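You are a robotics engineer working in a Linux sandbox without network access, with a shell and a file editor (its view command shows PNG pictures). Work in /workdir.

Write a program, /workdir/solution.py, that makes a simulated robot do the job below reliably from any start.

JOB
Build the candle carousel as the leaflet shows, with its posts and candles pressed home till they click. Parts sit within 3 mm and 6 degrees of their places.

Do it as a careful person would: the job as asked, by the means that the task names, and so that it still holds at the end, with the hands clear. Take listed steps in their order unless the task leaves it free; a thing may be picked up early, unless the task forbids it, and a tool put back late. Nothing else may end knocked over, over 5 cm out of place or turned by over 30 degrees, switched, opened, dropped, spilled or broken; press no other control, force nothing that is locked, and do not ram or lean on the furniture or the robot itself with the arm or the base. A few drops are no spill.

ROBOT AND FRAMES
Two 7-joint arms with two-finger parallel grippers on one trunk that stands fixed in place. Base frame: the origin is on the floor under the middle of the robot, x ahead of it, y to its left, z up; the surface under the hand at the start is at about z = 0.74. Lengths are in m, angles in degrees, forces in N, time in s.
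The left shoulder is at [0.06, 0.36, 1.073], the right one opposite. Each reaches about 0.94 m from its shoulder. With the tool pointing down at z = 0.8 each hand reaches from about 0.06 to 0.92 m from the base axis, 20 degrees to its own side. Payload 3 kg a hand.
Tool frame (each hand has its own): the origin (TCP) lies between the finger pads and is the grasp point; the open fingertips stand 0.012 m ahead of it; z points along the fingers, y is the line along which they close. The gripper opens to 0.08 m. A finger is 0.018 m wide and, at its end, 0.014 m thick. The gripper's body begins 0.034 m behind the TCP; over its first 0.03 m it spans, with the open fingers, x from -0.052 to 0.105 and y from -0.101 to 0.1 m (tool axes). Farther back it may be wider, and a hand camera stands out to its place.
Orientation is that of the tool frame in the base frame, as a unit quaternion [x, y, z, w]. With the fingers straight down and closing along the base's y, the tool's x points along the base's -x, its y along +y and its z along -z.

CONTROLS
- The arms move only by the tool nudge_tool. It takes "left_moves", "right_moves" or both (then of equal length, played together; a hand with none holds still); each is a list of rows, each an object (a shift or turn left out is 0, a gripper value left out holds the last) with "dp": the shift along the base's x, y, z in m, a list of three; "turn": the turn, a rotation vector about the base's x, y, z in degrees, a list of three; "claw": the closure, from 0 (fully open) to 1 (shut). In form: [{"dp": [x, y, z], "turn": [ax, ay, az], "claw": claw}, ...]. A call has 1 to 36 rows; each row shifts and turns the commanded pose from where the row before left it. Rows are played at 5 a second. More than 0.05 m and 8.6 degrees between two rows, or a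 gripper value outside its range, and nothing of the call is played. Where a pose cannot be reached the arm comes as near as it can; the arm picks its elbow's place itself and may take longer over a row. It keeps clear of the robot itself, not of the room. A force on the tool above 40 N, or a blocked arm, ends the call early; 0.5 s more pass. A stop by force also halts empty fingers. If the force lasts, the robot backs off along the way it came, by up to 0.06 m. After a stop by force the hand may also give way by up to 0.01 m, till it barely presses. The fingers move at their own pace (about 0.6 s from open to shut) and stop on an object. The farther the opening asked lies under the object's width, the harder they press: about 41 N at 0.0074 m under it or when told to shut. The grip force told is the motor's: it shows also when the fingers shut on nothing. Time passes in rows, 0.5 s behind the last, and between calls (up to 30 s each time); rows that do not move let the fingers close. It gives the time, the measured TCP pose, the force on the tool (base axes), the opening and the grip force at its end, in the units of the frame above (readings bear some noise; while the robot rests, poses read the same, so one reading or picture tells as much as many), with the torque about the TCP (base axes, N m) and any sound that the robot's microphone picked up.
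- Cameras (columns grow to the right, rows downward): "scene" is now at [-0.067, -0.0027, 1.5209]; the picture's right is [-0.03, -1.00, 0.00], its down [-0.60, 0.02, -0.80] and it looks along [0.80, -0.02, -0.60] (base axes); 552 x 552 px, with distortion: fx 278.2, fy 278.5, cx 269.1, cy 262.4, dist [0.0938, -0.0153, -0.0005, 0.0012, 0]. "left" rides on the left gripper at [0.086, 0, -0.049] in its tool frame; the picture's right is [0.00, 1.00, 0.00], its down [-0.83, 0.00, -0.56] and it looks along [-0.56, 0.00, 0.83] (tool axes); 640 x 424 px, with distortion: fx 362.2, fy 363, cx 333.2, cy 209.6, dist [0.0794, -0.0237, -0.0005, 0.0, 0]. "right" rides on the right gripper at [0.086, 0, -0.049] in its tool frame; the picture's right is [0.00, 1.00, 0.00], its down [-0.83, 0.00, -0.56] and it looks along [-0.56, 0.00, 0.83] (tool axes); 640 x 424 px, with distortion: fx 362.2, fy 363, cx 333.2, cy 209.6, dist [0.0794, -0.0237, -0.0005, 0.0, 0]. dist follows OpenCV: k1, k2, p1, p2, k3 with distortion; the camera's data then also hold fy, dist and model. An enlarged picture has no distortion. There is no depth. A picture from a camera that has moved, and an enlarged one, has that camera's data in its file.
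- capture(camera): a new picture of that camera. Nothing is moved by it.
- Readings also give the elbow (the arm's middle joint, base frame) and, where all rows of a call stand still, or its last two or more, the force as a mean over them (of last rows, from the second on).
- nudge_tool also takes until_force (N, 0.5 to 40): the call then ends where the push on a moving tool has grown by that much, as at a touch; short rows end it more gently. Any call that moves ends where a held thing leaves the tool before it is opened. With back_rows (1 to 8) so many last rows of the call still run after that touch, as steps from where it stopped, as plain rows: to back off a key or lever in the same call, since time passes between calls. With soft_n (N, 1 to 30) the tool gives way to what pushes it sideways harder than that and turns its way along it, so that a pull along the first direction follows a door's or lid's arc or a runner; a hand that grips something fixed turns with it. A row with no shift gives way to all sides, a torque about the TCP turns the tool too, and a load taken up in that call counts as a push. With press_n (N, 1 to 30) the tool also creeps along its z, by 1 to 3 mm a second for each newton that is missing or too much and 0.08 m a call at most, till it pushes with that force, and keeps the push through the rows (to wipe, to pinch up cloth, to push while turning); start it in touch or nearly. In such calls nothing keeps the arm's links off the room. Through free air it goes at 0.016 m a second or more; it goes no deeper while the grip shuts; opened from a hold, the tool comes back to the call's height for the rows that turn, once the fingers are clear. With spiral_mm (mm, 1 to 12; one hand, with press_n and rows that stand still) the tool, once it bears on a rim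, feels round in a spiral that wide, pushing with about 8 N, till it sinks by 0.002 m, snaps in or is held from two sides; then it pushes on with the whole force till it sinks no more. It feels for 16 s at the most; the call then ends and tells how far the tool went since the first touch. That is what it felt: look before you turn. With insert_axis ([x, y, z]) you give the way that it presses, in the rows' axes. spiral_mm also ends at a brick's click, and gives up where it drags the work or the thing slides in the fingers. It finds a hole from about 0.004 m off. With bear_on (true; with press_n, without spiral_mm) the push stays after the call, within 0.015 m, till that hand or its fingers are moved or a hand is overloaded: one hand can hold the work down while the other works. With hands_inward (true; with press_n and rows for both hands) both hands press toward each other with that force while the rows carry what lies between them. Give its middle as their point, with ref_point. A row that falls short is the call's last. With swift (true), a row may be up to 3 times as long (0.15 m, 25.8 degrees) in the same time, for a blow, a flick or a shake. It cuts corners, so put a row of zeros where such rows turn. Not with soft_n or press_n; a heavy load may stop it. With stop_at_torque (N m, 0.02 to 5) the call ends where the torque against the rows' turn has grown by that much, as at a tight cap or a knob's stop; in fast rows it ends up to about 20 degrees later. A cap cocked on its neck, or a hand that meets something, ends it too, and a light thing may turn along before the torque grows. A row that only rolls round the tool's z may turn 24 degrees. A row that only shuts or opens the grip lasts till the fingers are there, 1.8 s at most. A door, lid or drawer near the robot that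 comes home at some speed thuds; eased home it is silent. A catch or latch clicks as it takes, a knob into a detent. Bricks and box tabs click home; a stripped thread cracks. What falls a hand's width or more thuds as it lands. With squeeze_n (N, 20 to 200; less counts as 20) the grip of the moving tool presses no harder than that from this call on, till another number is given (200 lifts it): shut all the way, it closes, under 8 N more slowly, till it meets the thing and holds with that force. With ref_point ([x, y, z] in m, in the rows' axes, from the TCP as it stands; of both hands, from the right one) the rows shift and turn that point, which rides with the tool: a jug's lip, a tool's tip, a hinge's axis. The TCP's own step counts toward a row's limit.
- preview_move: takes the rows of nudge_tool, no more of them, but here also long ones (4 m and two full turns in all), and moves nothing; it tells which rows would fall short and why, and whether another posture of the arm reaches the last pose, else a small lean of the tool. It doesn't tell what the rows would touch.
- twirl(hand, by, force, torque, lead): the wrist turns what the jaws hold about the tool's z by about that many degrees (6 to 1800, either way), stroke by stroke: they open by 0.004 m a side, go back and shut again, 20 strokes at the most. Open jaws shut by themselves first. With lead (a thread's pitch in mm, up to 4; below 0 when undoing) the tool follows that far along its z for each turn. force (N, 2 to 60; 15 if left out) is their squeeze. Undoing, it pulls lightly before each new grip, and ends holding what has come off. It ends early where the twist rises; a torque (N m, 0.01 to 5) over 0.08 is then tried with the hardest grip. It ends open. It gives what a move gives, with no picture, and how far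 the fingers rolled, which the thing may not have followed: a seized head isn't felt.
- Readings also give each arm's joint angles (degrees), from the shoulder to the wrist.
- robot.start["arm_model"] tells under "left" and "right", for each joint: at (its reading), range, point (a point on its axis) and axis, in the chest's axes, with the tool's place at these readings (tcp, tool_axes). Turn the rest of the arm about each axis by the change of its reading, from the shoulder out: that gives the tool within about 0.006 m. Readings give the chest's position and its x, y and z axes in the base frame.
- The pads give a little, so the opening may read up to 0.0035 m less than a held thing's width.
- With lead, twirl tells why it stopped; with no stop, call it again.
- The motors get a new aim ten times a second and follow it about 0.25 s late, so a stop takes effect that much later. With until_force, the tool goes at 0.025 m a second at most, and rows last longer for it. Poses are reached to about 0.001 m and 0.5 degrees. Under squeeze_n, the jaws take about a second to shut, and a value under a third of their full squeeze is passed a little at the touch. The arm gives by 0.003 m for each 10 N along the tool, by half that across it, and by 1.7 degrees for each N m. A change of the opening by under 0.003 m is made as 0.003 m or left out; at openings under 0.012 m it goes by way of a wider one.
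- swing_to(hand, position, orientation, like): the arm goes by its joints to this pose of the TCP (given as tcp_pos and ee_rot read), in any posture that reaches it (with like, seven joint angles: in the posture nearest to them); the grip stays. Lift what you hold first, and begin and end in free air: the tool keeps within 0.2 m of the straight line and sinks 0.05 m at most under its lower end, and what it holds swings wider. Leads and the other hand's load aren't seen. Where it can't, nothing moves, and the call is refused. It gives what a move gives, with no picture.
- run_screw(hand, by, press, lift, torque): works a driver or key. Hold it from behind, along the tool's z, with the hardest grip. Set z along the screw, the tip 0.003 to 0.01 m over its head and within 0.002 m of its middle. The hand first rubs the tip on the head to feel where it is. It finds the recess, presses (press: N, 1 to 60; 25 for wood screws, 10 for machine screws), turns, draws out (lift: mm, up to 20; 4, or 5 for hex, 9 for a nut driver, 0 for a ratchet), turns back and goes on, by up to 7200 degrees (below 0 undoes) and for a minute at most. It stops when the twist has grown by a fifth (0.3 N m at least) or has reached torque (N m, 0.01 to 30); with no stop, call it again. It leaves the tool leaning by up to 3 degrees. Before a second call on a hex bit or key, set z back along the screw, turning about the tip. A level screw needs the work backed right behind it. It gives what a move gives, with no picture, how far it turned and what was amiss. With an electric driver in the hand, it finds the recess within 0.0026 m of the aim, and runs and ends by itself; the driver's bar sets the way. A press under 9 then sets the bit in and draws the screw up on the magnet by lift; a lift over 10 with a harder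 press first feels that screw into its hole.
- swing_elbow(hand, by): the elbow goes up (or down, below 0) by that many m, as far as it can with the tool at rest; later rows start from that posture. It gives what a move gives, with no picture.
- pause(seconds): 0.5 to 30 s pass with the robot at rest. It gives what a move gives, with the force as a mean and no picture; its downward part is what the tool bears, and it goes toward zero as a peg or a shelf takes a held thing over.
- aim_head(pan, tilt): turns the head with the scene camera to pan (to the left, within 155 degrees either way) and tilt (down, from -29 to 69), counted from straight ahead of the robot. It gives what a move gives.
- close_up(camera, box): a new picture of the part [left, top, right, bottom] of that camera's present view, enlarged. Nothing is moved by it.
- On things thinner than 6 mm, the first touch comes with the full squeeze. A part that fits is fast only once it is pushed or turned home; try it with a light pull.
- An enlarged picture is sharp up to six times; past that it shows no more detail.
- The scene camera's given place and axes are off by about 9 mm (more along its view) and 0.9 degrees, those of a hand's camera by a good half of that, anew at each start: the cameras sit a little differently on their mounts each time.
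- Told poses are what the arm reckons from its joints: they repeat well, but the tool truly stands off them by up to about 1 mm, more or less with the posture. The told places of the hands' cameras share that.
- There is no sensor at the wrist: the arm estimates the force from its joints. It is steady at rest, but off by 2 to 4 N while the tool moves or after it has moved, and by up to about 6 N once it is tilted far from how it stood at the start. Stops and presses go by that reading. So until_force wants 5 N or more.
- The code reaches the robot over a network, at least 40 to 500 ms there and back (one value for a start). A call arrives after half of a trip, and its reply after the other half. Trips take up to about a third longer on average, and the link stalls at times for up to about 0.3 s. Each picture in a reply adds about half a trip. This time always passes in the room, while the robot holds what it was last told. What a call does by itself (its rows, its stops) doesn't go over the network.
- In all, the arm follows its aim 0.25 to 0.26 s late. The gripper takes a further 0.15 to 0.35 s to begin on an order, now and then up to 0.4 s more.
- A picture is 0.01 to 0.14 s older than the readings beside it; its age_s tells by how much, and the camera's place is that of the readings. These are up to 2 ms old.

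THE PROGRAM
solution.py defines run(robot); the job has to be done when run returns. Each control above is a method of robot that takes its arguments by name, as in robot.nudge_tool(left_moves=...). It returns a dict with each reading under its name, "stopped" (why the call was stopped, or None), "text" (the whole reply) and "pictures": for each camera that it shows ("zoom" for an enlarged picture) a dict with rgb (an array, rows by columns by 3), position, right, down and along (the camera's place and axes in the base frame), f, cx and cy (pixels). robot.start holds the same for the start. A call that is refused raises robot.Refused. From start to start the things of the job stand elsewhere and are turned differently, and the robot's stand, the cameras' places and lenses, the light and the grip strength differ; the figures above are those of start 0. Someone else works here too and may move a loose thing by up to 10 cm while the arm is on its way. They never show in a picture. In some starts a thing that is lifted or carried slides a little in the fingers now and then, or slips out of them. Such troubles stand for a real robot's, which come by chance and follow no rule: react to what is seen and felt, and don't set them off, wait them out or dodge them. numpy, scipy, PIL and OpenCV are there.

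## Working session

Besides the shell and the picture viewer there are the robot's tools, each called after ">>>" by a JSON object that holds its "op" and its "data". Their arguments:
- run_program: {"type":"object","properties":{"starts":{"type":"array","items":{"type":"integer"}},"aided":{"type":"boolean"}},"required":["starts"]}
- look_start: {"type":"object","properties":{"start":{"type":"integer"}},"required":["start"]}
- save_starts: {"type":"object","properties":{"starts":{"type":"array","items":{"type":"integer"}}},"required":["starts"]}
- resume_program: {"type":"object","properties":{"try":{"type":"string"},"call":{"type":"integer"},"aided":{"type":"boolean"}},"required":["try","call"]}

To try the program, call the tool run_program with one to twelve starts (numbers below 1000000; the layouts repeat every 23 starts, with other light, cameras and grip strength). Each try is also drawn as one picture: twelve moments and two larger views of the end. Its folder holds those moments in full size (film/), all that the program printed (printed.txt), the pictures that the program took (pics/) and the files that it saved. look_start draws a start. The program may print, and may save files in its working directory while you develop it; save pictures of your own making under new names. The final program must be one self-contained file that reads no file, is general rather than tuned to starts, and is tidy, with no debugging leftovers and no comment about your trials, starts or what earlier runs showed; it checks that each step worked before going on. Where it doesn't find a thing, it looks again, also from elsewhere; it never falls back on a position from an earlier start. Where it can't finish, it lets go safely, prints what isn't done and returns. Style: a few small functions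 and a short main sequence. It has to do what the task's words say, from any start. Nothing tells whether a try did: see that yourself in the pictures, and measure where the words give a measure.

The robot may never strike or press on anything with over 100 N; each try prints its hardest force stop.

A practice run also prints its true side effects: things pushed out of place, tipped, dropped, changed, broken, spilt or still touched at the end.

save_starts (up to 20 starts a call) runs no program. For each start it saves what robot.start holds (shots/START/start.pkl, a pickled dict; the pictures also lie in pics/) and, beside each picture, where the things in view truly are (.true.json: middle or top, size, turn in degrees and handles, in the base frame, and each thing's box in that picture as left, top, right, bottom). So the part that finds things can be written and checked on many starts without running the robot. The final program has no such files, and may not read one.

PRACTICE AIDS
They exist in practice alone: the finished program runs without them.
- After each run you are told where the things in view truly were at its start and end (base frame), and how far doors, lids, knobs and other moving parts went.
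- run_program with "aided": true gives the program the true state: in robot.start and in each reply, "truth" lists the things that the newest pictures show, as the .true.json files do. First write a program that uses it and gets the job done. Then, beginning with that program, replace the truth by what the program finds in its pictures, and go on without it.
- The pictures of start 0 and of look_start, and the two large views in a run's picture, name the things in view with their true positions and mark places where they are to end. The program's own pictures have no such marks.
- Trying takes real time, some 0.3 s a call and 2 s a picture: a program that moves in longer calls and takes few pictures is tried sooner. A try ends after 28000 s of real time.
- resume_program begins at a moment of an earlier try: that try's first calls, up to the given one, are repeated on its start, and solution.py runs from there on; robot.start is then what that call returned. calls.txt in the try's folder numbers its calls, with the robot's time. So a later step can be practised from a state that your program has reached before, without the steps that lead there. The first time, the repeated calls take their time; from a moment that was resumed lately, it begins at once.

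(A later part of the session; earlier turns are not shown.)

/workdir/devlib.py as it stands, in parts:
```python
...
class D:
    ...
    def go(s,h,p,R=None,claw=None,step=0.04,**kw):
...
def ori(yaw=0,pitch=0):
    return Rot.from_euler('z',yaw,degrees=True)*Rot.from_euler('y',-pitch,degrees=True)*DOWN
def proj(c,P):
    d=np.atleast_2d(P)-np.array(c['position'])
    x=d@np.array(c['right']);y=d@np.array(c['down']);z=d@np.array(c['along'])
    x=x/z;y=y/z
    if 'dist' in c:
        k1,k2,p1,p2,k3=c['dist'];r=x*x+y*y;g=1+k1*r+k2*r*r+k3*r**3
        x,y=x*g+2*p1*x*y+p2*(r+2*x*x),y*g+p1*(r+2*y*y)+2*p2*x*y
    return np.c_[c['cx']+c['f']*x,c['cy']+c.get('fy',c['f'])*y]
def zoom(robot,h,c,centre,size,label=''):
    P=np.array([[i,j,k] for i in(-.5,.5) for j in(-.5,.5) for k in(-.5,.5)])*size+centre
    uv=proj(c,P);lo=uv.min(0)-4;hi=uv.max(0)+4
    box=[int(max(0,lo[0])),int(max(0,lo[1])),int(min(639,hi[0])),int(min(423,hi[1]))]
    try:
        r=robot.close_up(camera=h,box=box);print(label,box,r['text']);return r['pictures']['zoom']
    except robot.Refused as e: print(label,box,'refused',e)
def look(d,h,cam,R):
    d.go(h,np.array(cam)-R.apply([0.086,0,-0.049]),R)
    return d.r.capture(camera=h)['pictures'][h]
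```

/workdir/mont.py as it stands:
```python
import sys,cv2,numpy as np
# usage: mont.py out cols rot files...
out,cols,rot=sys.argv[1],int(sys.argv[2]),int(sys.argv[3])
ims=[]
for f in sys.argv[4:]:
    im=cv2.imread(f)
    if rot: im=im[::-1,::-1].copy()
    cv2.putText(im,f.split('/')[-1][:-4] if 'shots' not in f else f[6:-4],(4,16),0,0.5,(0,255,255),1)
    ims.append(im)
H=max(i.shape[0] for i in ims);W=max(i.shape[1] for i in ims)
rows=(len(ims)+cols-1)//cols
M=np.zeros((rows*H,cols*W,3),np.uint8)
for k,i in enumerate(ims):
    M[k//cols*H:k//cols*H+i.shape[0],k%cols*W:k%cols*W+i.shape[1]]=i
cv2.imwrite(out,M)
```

>>> {"op": "run_program", "data": {"starts": [0], "aided": true}}

```text
start 0: the program ran to its end; ended at 14 s after 21 calls; force stops 0; side effects: none; picture: runs/004_start0/film.png
truly, at the start (base frame, m): carousel base middle [0.657, 0.024, 0.758], turned 178.0 degrees; carousel turntable middle [0.665, 0.208, 0.761], turned -90.0 degrees; wooden snowman middle [0.565, 0.39, 0.773], turned -90.0 degrees; wooden fir middle [0.755, 0.207, 0.773], turned 174.0 degrees; wooden fir middle [0.599, 0.311, 0.773], turned 51.0 degrees; top cross middle [0.69, 0.35, 0.758], turned -90.0 degrees; brass spindle middle [0.578, 0.192, 0.821], turned -90.0 degrees; vane wheel middle [0.763, -0.315, 0.769], turned 12.0 degrees; turned post middle [0.815, 0.38, 0.804], turned -90.0 degrees; turned post middle [0.815, 0.32, 0.804], turned -90.0 degrees; turned post middle [0.815, 0.26, 0.804], turned -90.0 degrees; turned post middle [0.815, 0.2, 0.804], turned -90.0 degrees; slim candle middle [0.565, -0.17, 0.781], turned -90.0 degrees; slim candle middle [0.565, -0.23, 0.781], turned -90.0 degrees; slim candle middle [0.565, -0.29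, 0.781], turned -90.0 degrees; slim candle middle [0.565, -0.35, 0.781], turned -90.0 degrees
truly, at the end (base frame, m): carousel base middle [0.657, 0.024, 0.758], turned 178.0 degrees; carousel turntable middle [0.665, 0.208, 0.761], turned -90.0 degrees; wooden snowman middle [0.565, 0.39, 0.773], turned -90.0 degrees; wooden fir middle [0.755, 0.207, 0.773], turned 174.0 degrees; wooden fir middle [0.599, 0.311, 0.773], turned 51.0 degrees; top cross middle [0.69, 0.35, 0.758], turned -90.0 degrees; brass spindle middle [0.578, 0.192, 0.821], turned -90.0 degrees; vane wheel middle [0.763, -0.315, 0.769], turned 12.0 degrees; turned post middle [0.815, 0.38, 0.804], turned -90.0 degrees; turned post middle [0.815, 0.32, 0.804], turned -90.0 degrees; turned post middle [0.815, 0.26, 0.804], turned -90.0 degrees; turned post middle [0.815, 0.2, 0.804], turned -90.0 degrees; slim candle middle [0.565, -0.17, 0.781], turned -90.0 degrees; slim candle middle [0.565, -0.23, 0.781], turned -90.0 degrees; slim candle middle [0.565, -0.29, 0.781], turned -90.0 degrees; slim candle middle [0.565, -0.35, 0.781], turned -90.0 degrees
snowman [451, 108, 535, 222] 3.76 times; it has an f, cx and cy of its own
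fir [323, 140, 374, 240] 4.24 times; it has an f, cx and cy of its own
cross [317, 172, 479, 249] 3.99 times; it has an f, cx and cy of its own
turntable [128, 163, 288, 245] 4.11 times; it has an f, cx and cy of its own
spindle [65, 125, 179, 421] 1.47 times; it has an f, cx and cy of its own
post [225, 234, 265, 346] 3.83 times; it has an f, cx and cy of its own
base [87, 69, 548, 255] 1.43 times; it has an f, cx and cy of its own
base [248, 177, 398, 236] 4.28 times; it has an f, cx and cy of its own
base [273, 103, 364, 190] 4.90 times; it has an f, cx and cy of its own
sp [592, 103, 639, 423] 1.38 times; it has an f, cx and cy of its own
wheel [154, 190, 398, 289] 2.66 times; it has an f, cx and cy of its own
candle [383, 115, 430, 248] 3.20 times; it has an f, cx and cy of its own
candle [264, 217, 315, 280] 6.74 times; it has an f, cx and cy of its own
```

```bash
cd /workdir; ls runs/004_start0/pics/*.png | xargs -n1 basename | tr '\n' ' '; P=runs/004_start0/pics; python3 mont.py /tmp/m.png 3 1 $P/00{4,5,6,7,8,9}_zoom.png $P/01{2,3,4}_zoom.png $P/019_zoom.png $P/02{0,1}_zoom.png
```

```text
000_left.png 000_right.png 000_scene.png 003_left.png 004_zoom.png 005_zoom.png 006_zoom.png 007_zoom.png 009_zoom.png 010_zoom.png 012_left.png 013_zoom.png 014_zoom.png 015_zoom.png 016_zoom.png 020_right.png 021_zoom.png 022_zoom.png 023_zoom.png [ WARN:0@0.045] global loadsave.cpp:275 findDecoder imread_('runs/004_start0/pics/008_zoom.png'): can't open/read file: check file path/integrity
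Traceback (most recent call last):
  File "/workdir/mont.py", line 7, in <module>
    if rot: im=im[::-1,::-1].copy()
               ~~^^^^^^^^^^^
TypeError: 'NoneType' object is not subscriptable
```

View /tmp/m.png

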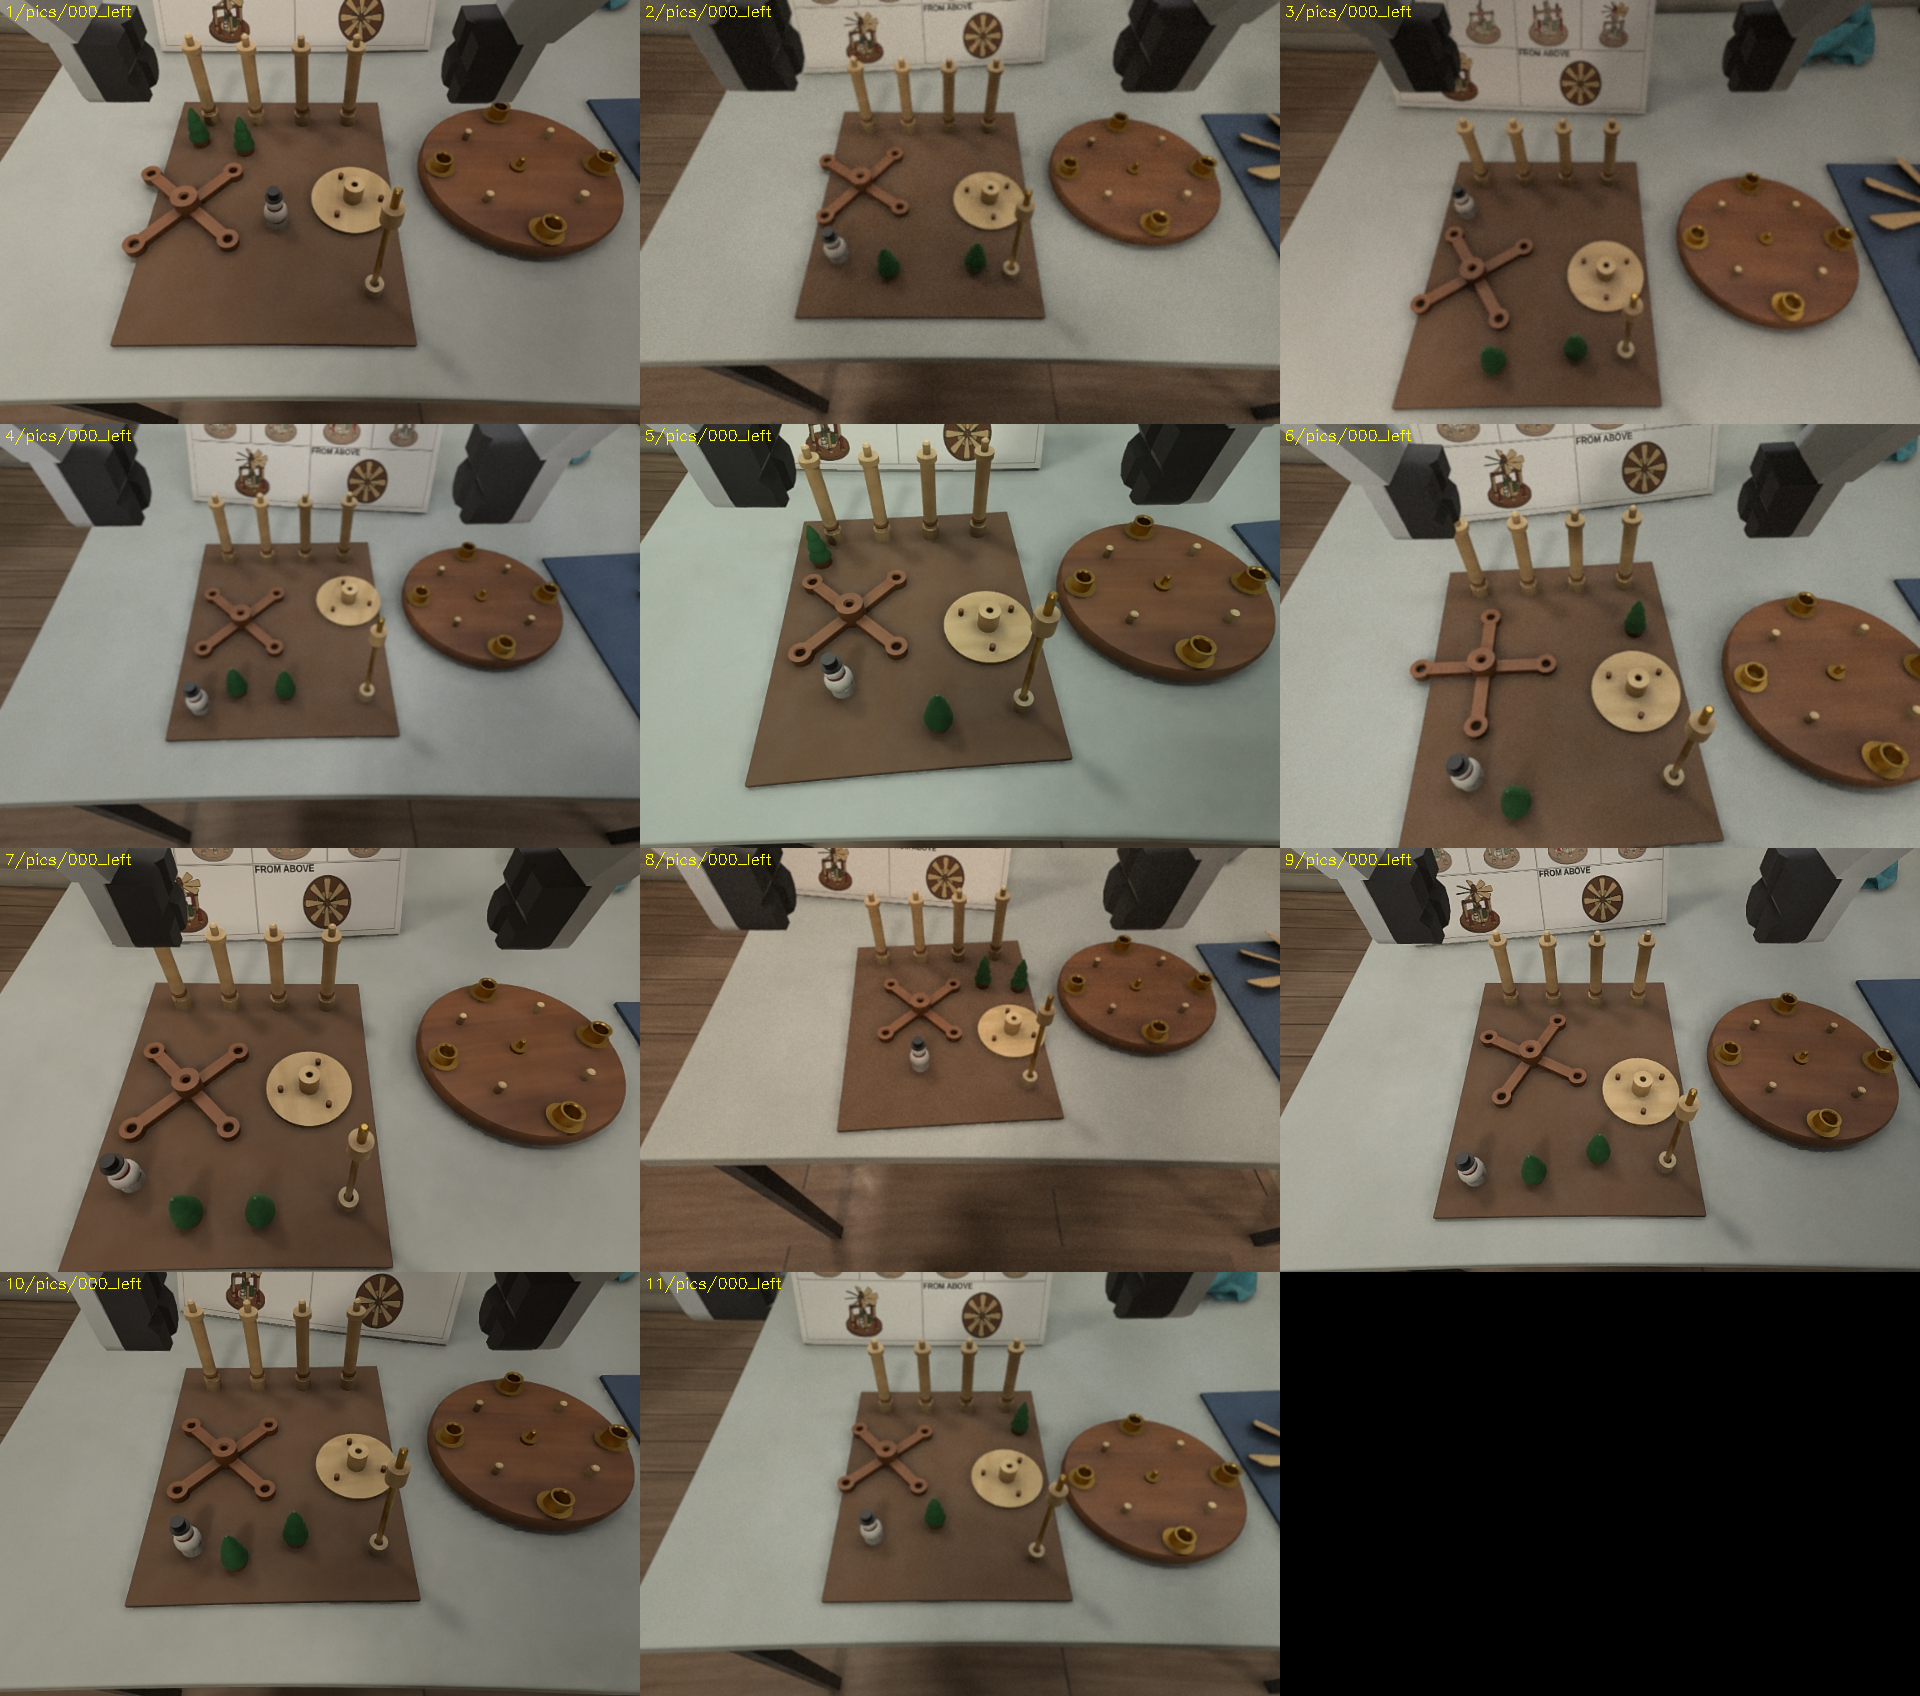

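```bash
cd /workdir; rm /tmp/m.png; P=runs/004_start0/pics; python3 mont.py /tmp/m.png 3 1 $P/00{4,5,6,7,9}_zoom.png $P/01{0,3,4,5}_zoom.png $P/02{1,2,3}_zoom.png; cat runs/004_start0/calls.txt | tr '\n' ';'
```

```text
1 1.6 s nudge_tool;2 4.5 s nudge_tool;3 4.6 s capture;4 4.7 s close_up;5 4.8 s close_up;6 5.0 s close_up;7 5.1 s close_up;8 5.2 s close_up;9 5.4 s close_up;10 7.4 s nudge_tool;11 7.5 s capture;12 7.6 s close_up;13 7.7 s close_up;14 7.9 s close_up;15 8.0 s close_up;16 10.2 s nudge_tool;17 13.3 s nudge_tool;18 13.4 s capture;19 13.5 s close_up;20 13.6 s close_up;21 13.8 s close_up;
```

View /tmp/m.png

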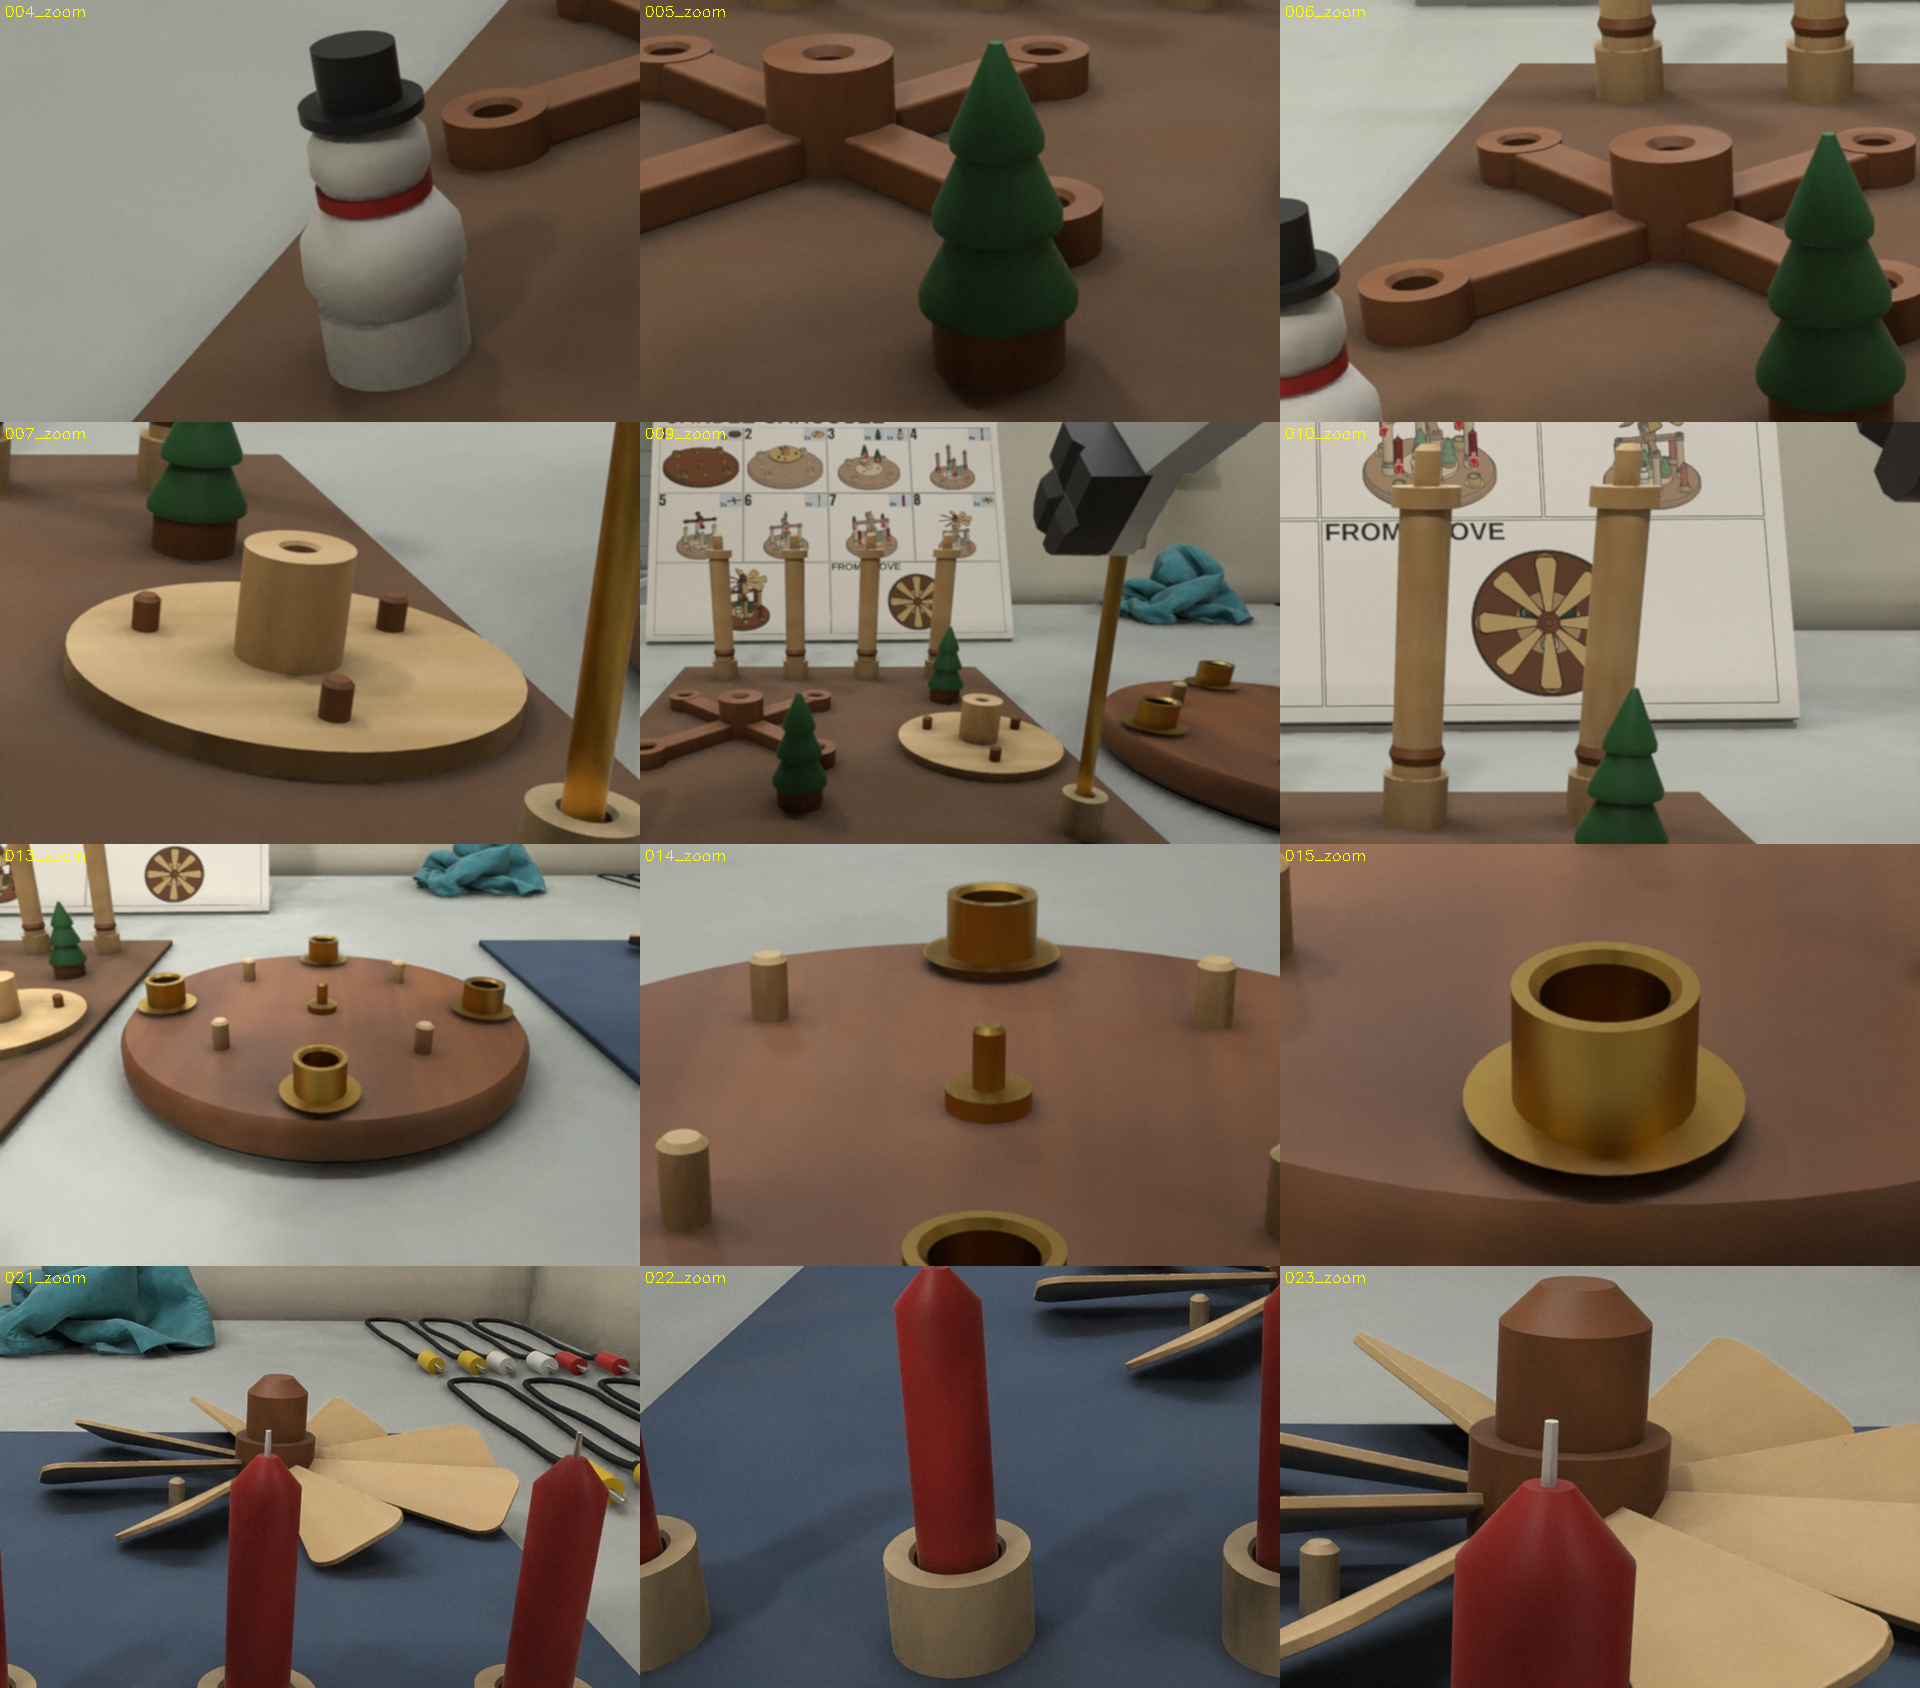

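```bash
cd /workdir; cat devlib.py > solution.py; cat >> solution.py <<'E'
def run(robot):
    d=D(robot)
    pickle.dump(robot.start['arm_model'],open('arm.pkl','wb'))
    d.go('left',[0.50,0.16,1.05],ori(0,0),claw=0.5)
    R=ori(90,56)
    for yaw in (0,90,-90):
        d.go('left',[0.50,0.16,1.05],ori(yaw,0))
        c=look(d,'right',[0.50,-0.25,1.10],R)
        z=zoom(robot,'right',c,[0.5,0.16,1.13],[0.22,0.01,0.2])
        print('L',d.last['left_tcp_pos'],d.last['left_ee_rot'],d.last['left_gripper_width'])
    print(d.last['text'])
    d.go('right',[0.45,-0.35,1.05],ori())
    d.go('left',[0.50,0.16,1.05],ori(0,0),claw=0)
    B=np.array([0.657,0.024,0.76])
    for yaw,pitch,dist in ((0,0,0.25),(-60,0,0.25),(-120,-20,0.25),(-180,-10,0.25),(-90,-34,0.27),(0,-34,0.27),(0,20,0.22)):
        R=ori(yaw,pitch)
        a=R.apply([-0.56,0,0.83])
        look(d,'left',B-a*dist+[0,0,0.03],R)
        print(yaw,pitch,d.last['left_tcp_pos'],d.last['left_joint angles'])
E
```

```text
(no output)
```

>>> {"op": "run_program", "data": {"starts": [0], "aided": true}}

```text
start 0: the program ran to its end; ended at 40 s after 29 calls; force stops 0; side effects: none; picture: runs/005_start0/film.png
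truly, at the start (base frame, m): carousel base middle [0.657, 0.024, 0.758], turned 178.0 degrees; carousel turntable middle [0.665, 0.208, 0.761], turned -90.0 degrees; wooden snowman middle [0.565, 0.39, 0.773], turned -90.0 degrees; wooden fir middle [0.755, 0.207, 0.773], turned 174.0 degrees; wooden fir middle [0.599, 0.311, 0.773], turned 51.0 degrees; top cross middle [0.69, 0.35, 0.758], turned -90.0 degrees; brass spindle middle [0.578, 0.192, 0.821], turned -90.0 degrees; vane wheel middle [0.763, -0.315, 0.769], turned 12.0 degrees; turned post middle [0.815, 0.38, 0.804], turned -90.0 degrees; turned post middle [0.815, 0.32, 0.804], turned -90.0 degrees; turned post middle [0.815, 0.26, 0.804], turned -90.0 degrees; turned post middle [0.815, 0.2, 0.804], turned -90.0 degrees; slim candle middle [0.565, -0.17, 0.781], turned -90.0 degrees; slim candle middle [0.565, -0.23, 0.781], turned -90.0 degrees; slim candle middle [0.565, -0.29, 0.781], turned -90.0 degrees; slim candle middle [0.565, -0.35, 0.781], turned -90.0 degrees
truly, at the end (base frame, m): carousel base middle [0.657, 0.024, 0.758], turned 178.0 degrees; carousel turntable middle [0.665, 0.208, 0.761], turned -90.0 degrees; wooden snowman middle [0.565, 0.39, 0.773], turned -90.0 degrees; wooden fir middle [0.755, 0.207, 0.773], turned 174.0 degrees; wooden fir middle [0.599, 0.311, 0.773], turned 51.0 degrees; top cross middle [0.69, 0.35, 0.758], turned -90.0 degrees; brass spindle middle [0.578, 0.192, 0.821], turned -90.0 degrees; vane wheel middle [0.763, -0.315, 0.769], turned 12.0 degrees; turned post middle [0.815, 0.38, 0.804], turned -90.0 degrees; turned post middle [0.815, 0.32, 0.804], turned -90.0 degrees; turned post middle [0.815, 0.26, 0.804], turned -90.0 degrees;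 turned post middle [0.815, 0.2, 0.804], turned -90.0 degrees; slim candle middle [0.565, -0.17, 0.781], turned -90.0 degrees; slim candle middle [0.565, -0.23, 0.781], turned -90.0 degrees; slim candle middle [0.565, -0.29, 0.781], turned -90.0 degrees; slim candle middle [0.565, -0.35, 0.781], turned -90.0 degrees
 [229, 142, 436, 332] 2.24 times; it has an f, cx and cy of its own
L [0.5007, 0.1602, 1.0497] [0.0, 1.0, -0.001, 0.001] 0.04
 [227, 142, 435, 333] 2.23 times; it has an f, cx and cy of its own
L [0.4993, 0.1599, 1.0502] [-0.707, 0.707, 0.001, 0.001] 0.04
 [230, 140, 437, 329] 2.25 times; it has an f, cx and cy of its own
L [0.4995, 0.1599, 1.0504] [0.707, 0.707, 0.003, -0.002] 0.04
t: 15.7
left_tcp_pos: [0.4995, 0.1599, 1.0504]
left_ee_rot: [0.707, 0.707, 0.003, -0.002]
left_contact_force: [2.4, 0.5, -1.3]
left_moment: [-0.22, 0.27, -0.04]
left_gripper_width: 0.04
left_grasp_force: 0.0
left_joint angles: [16.3, -9.7, 8.0, 132.7, 1.2, 57.0, -66.4]
left_elbow: [0.0829, 0.3411, 1.3981]
right_tcp_pos: [0.5, -0.1613, 1.1435]
right_ee_rot: [-0.623, 0.623, 0.333, 0.336]
right_contact_force: [1.7, 0.3, -0.4]
right_moment: [-0.13, 0.23, 0.05]
right_gripper_width: 0.08
right_grasp_force: 0.0
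right_joint angles: [40.6, -20.6, -29.8, 137.5, 54.1, 60.2, -107.0]
right_elbow: [0.053, -0.42, 1.394]
right joints allow a turn about the tool's z of: [230.0, -170.0]
chest position: [-0.0, 0.0002, 1.0731]
chest axes: [[1.0, 0.0, -0.0001], [0.0, 1.0, -0.0001], [0.0001, 0.0001, 1.0]]
head pan, tilt: [-1.6, 37.1]
0 0 [0.6039, 0.025, 0.9491] [16.2, 23.9, 17.0, 105.7, -8.8, 51.5, 36.8]
-60 0 [0.6303, 0.0691, 0.9483] [4.9, 25.3, 24.5, 105.2, -13.0, 52.2, -24.4]
-120 -20 [0.6551, 0.0207, 0.9572] [13.7, 34.2, 25.7, 90.3, -37.9, 65.9, -66.2]
-180 -10 [0.6829, 0.0249, 0.9554] [-4.1, 37.2, 40.3, 94.3, -36.4, 51.7, -130.0]
-90 -34 [0.6551, -0.0194, 0.9726] [31.6, 53.4, 16.7, 52.6, -37.4, 100.1, -43.4]
0 -34 [0.6607, -0.0139, 0.9713] [36.2, 67.2, 9.9, 26.4, -30.7, 112.9, -41.5]
0 20 [0.5767, 0.0243, 0.9028] [30.4, 20.0, 2.4, 123.5, -32.0, 22.4, 60.9]
```

```bash
cd /workdir; cat > dv.py <<'E'
import json,glob,cv2,numpy as np
from devlib import *
def load(f):
    c=json.load(open(f[:-4]+'.json')); c['rgb']=cv2.imread(f)[...,::-1].copy()
    for k in('position','right','down','along'): c[k]=np.array(c[k])
    return c
def rectify(c,O,U,V,u,v,res):
    us=np.arange(u[0],u[1],res);vs=np.arange(v[1],v[0],-res)
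    P=np.array(O)+us[None,:,None]*np.array(U)+vs[:,None,None]*np.array(V)
    uv=proj(c,P.reshape(-1,3)).reshape(len(vs),len(us),2).astype(np.float32)
    return cv2.remap(c['rgb'],uv[...,0],uv[...,1],cv2.INTER_CUBIC)
def grid(im,u,v,res,step,lab=2):
    o=im.copy()
    for k in range(int(np.ceil(u[0]/step)),int(u[1]/step)+1):
        x=int(round((k*step-u[0])/res)); cv2.line(o,(x,0),(x,im.shape[0]),(0,255,255),1)
    for k in range(int(np.ceil(v[0]/step)),int(v[1]/step)+1):
        y=int(round((v[1]-k*step)/res)); cv2.line(o,(0,y),(im.shape[1],y),(0,255,255),1)
    o=cv2.addWeighted(o,0.25,im,0.75,0)
    for k in range(int(np.ceil(u[0]/step)),int(u[1]/step)+1):
        if k%lab==0: cv2.putText(o,'%d'%round(k*step*1000),(int((k*step-u[0])/res)-8,12),0,0.35,(255,255,0),1)
    for k in range(int(np.ceil(v[0]/step)),int(v[1]/step)+1):
        if k%lab==0: cv2.putText(o,'%d'%round(k*step*1000),(0,int((v[1]-k*step)/res)+4),0,0.35,(255,255,0),1)
    return o
def save(f,im): cv2.imwrite(f,im[...,::-1])
E
ls runs/005_start0/pics/*.png | xargs -n1 basename | tr '\n' ' '
python3 - <<'E'
from dv import *
fs=sorted(glob.glob('runs/005_start0/pics/*zoom.png'))
o=[]
for f in fs:
    c=load(f);u=(-.125,.125);v=(-.02,.18)
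    o.append(grid(rectify(c,[.5,.16,1.05],[1,0,0],[0,0,1],u,v,.0004),u,v,.0004,.01))
save('/tmp/m.png',np.hstack(o))
E
```

```text
000_left.png 000_right.png 000_scene.png 005_right.png 006_zoom.png 009_right.png 010_zoom.png 014_right.png 015_zoom.png 020_left.png 023_left.png 025_left.png 027_left.png 030_left.png 032_left.png 034_left.png 
```

View /tmp/m.png

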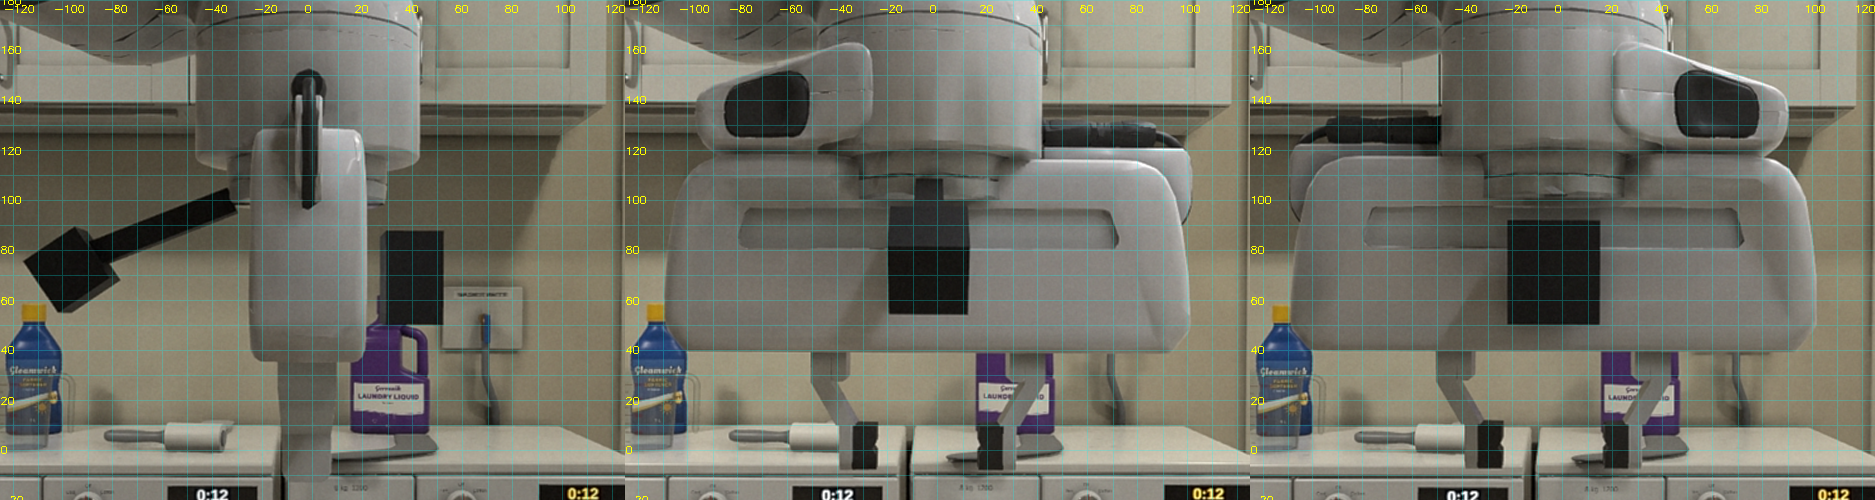

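```bash
cd /workdir; python3 - <<'E'
from dv import *
c=load('runs/005_start0/pics/032_left.png');u=(-.115,.115);v=(-.115,.115)
a=grid(rectify(c,[.657,.024,.77],[0,-1,0],[1,0,0],u,v,.0004),u,v,.0004,.01)
P='runs/004_start0/pics/'
def side(f,O,u,v,res):
    c=load(P+f);d=np.array(O)-c['position'];d[2]=0;d/=np.linalg.norm(d)
    return grid(rectify(c,O,[d[1],-d[0],0],[0,0,1],u,v,res),u,v,res,.005,1)
b=side('014_zoom.png',[.657,.024,.74],(-.02,.02),(0,.0575),.0001)
c=side('015_zoom.png',[.657-.088,.024+.003,.74],(-.025,.025),(0,.0575),.0001)
n=min(len(a),len(b))
save('/tmp/m.png',np.hstack([a[:n],b[:n],c[:n]]))
E
```

```text
(no output)
```

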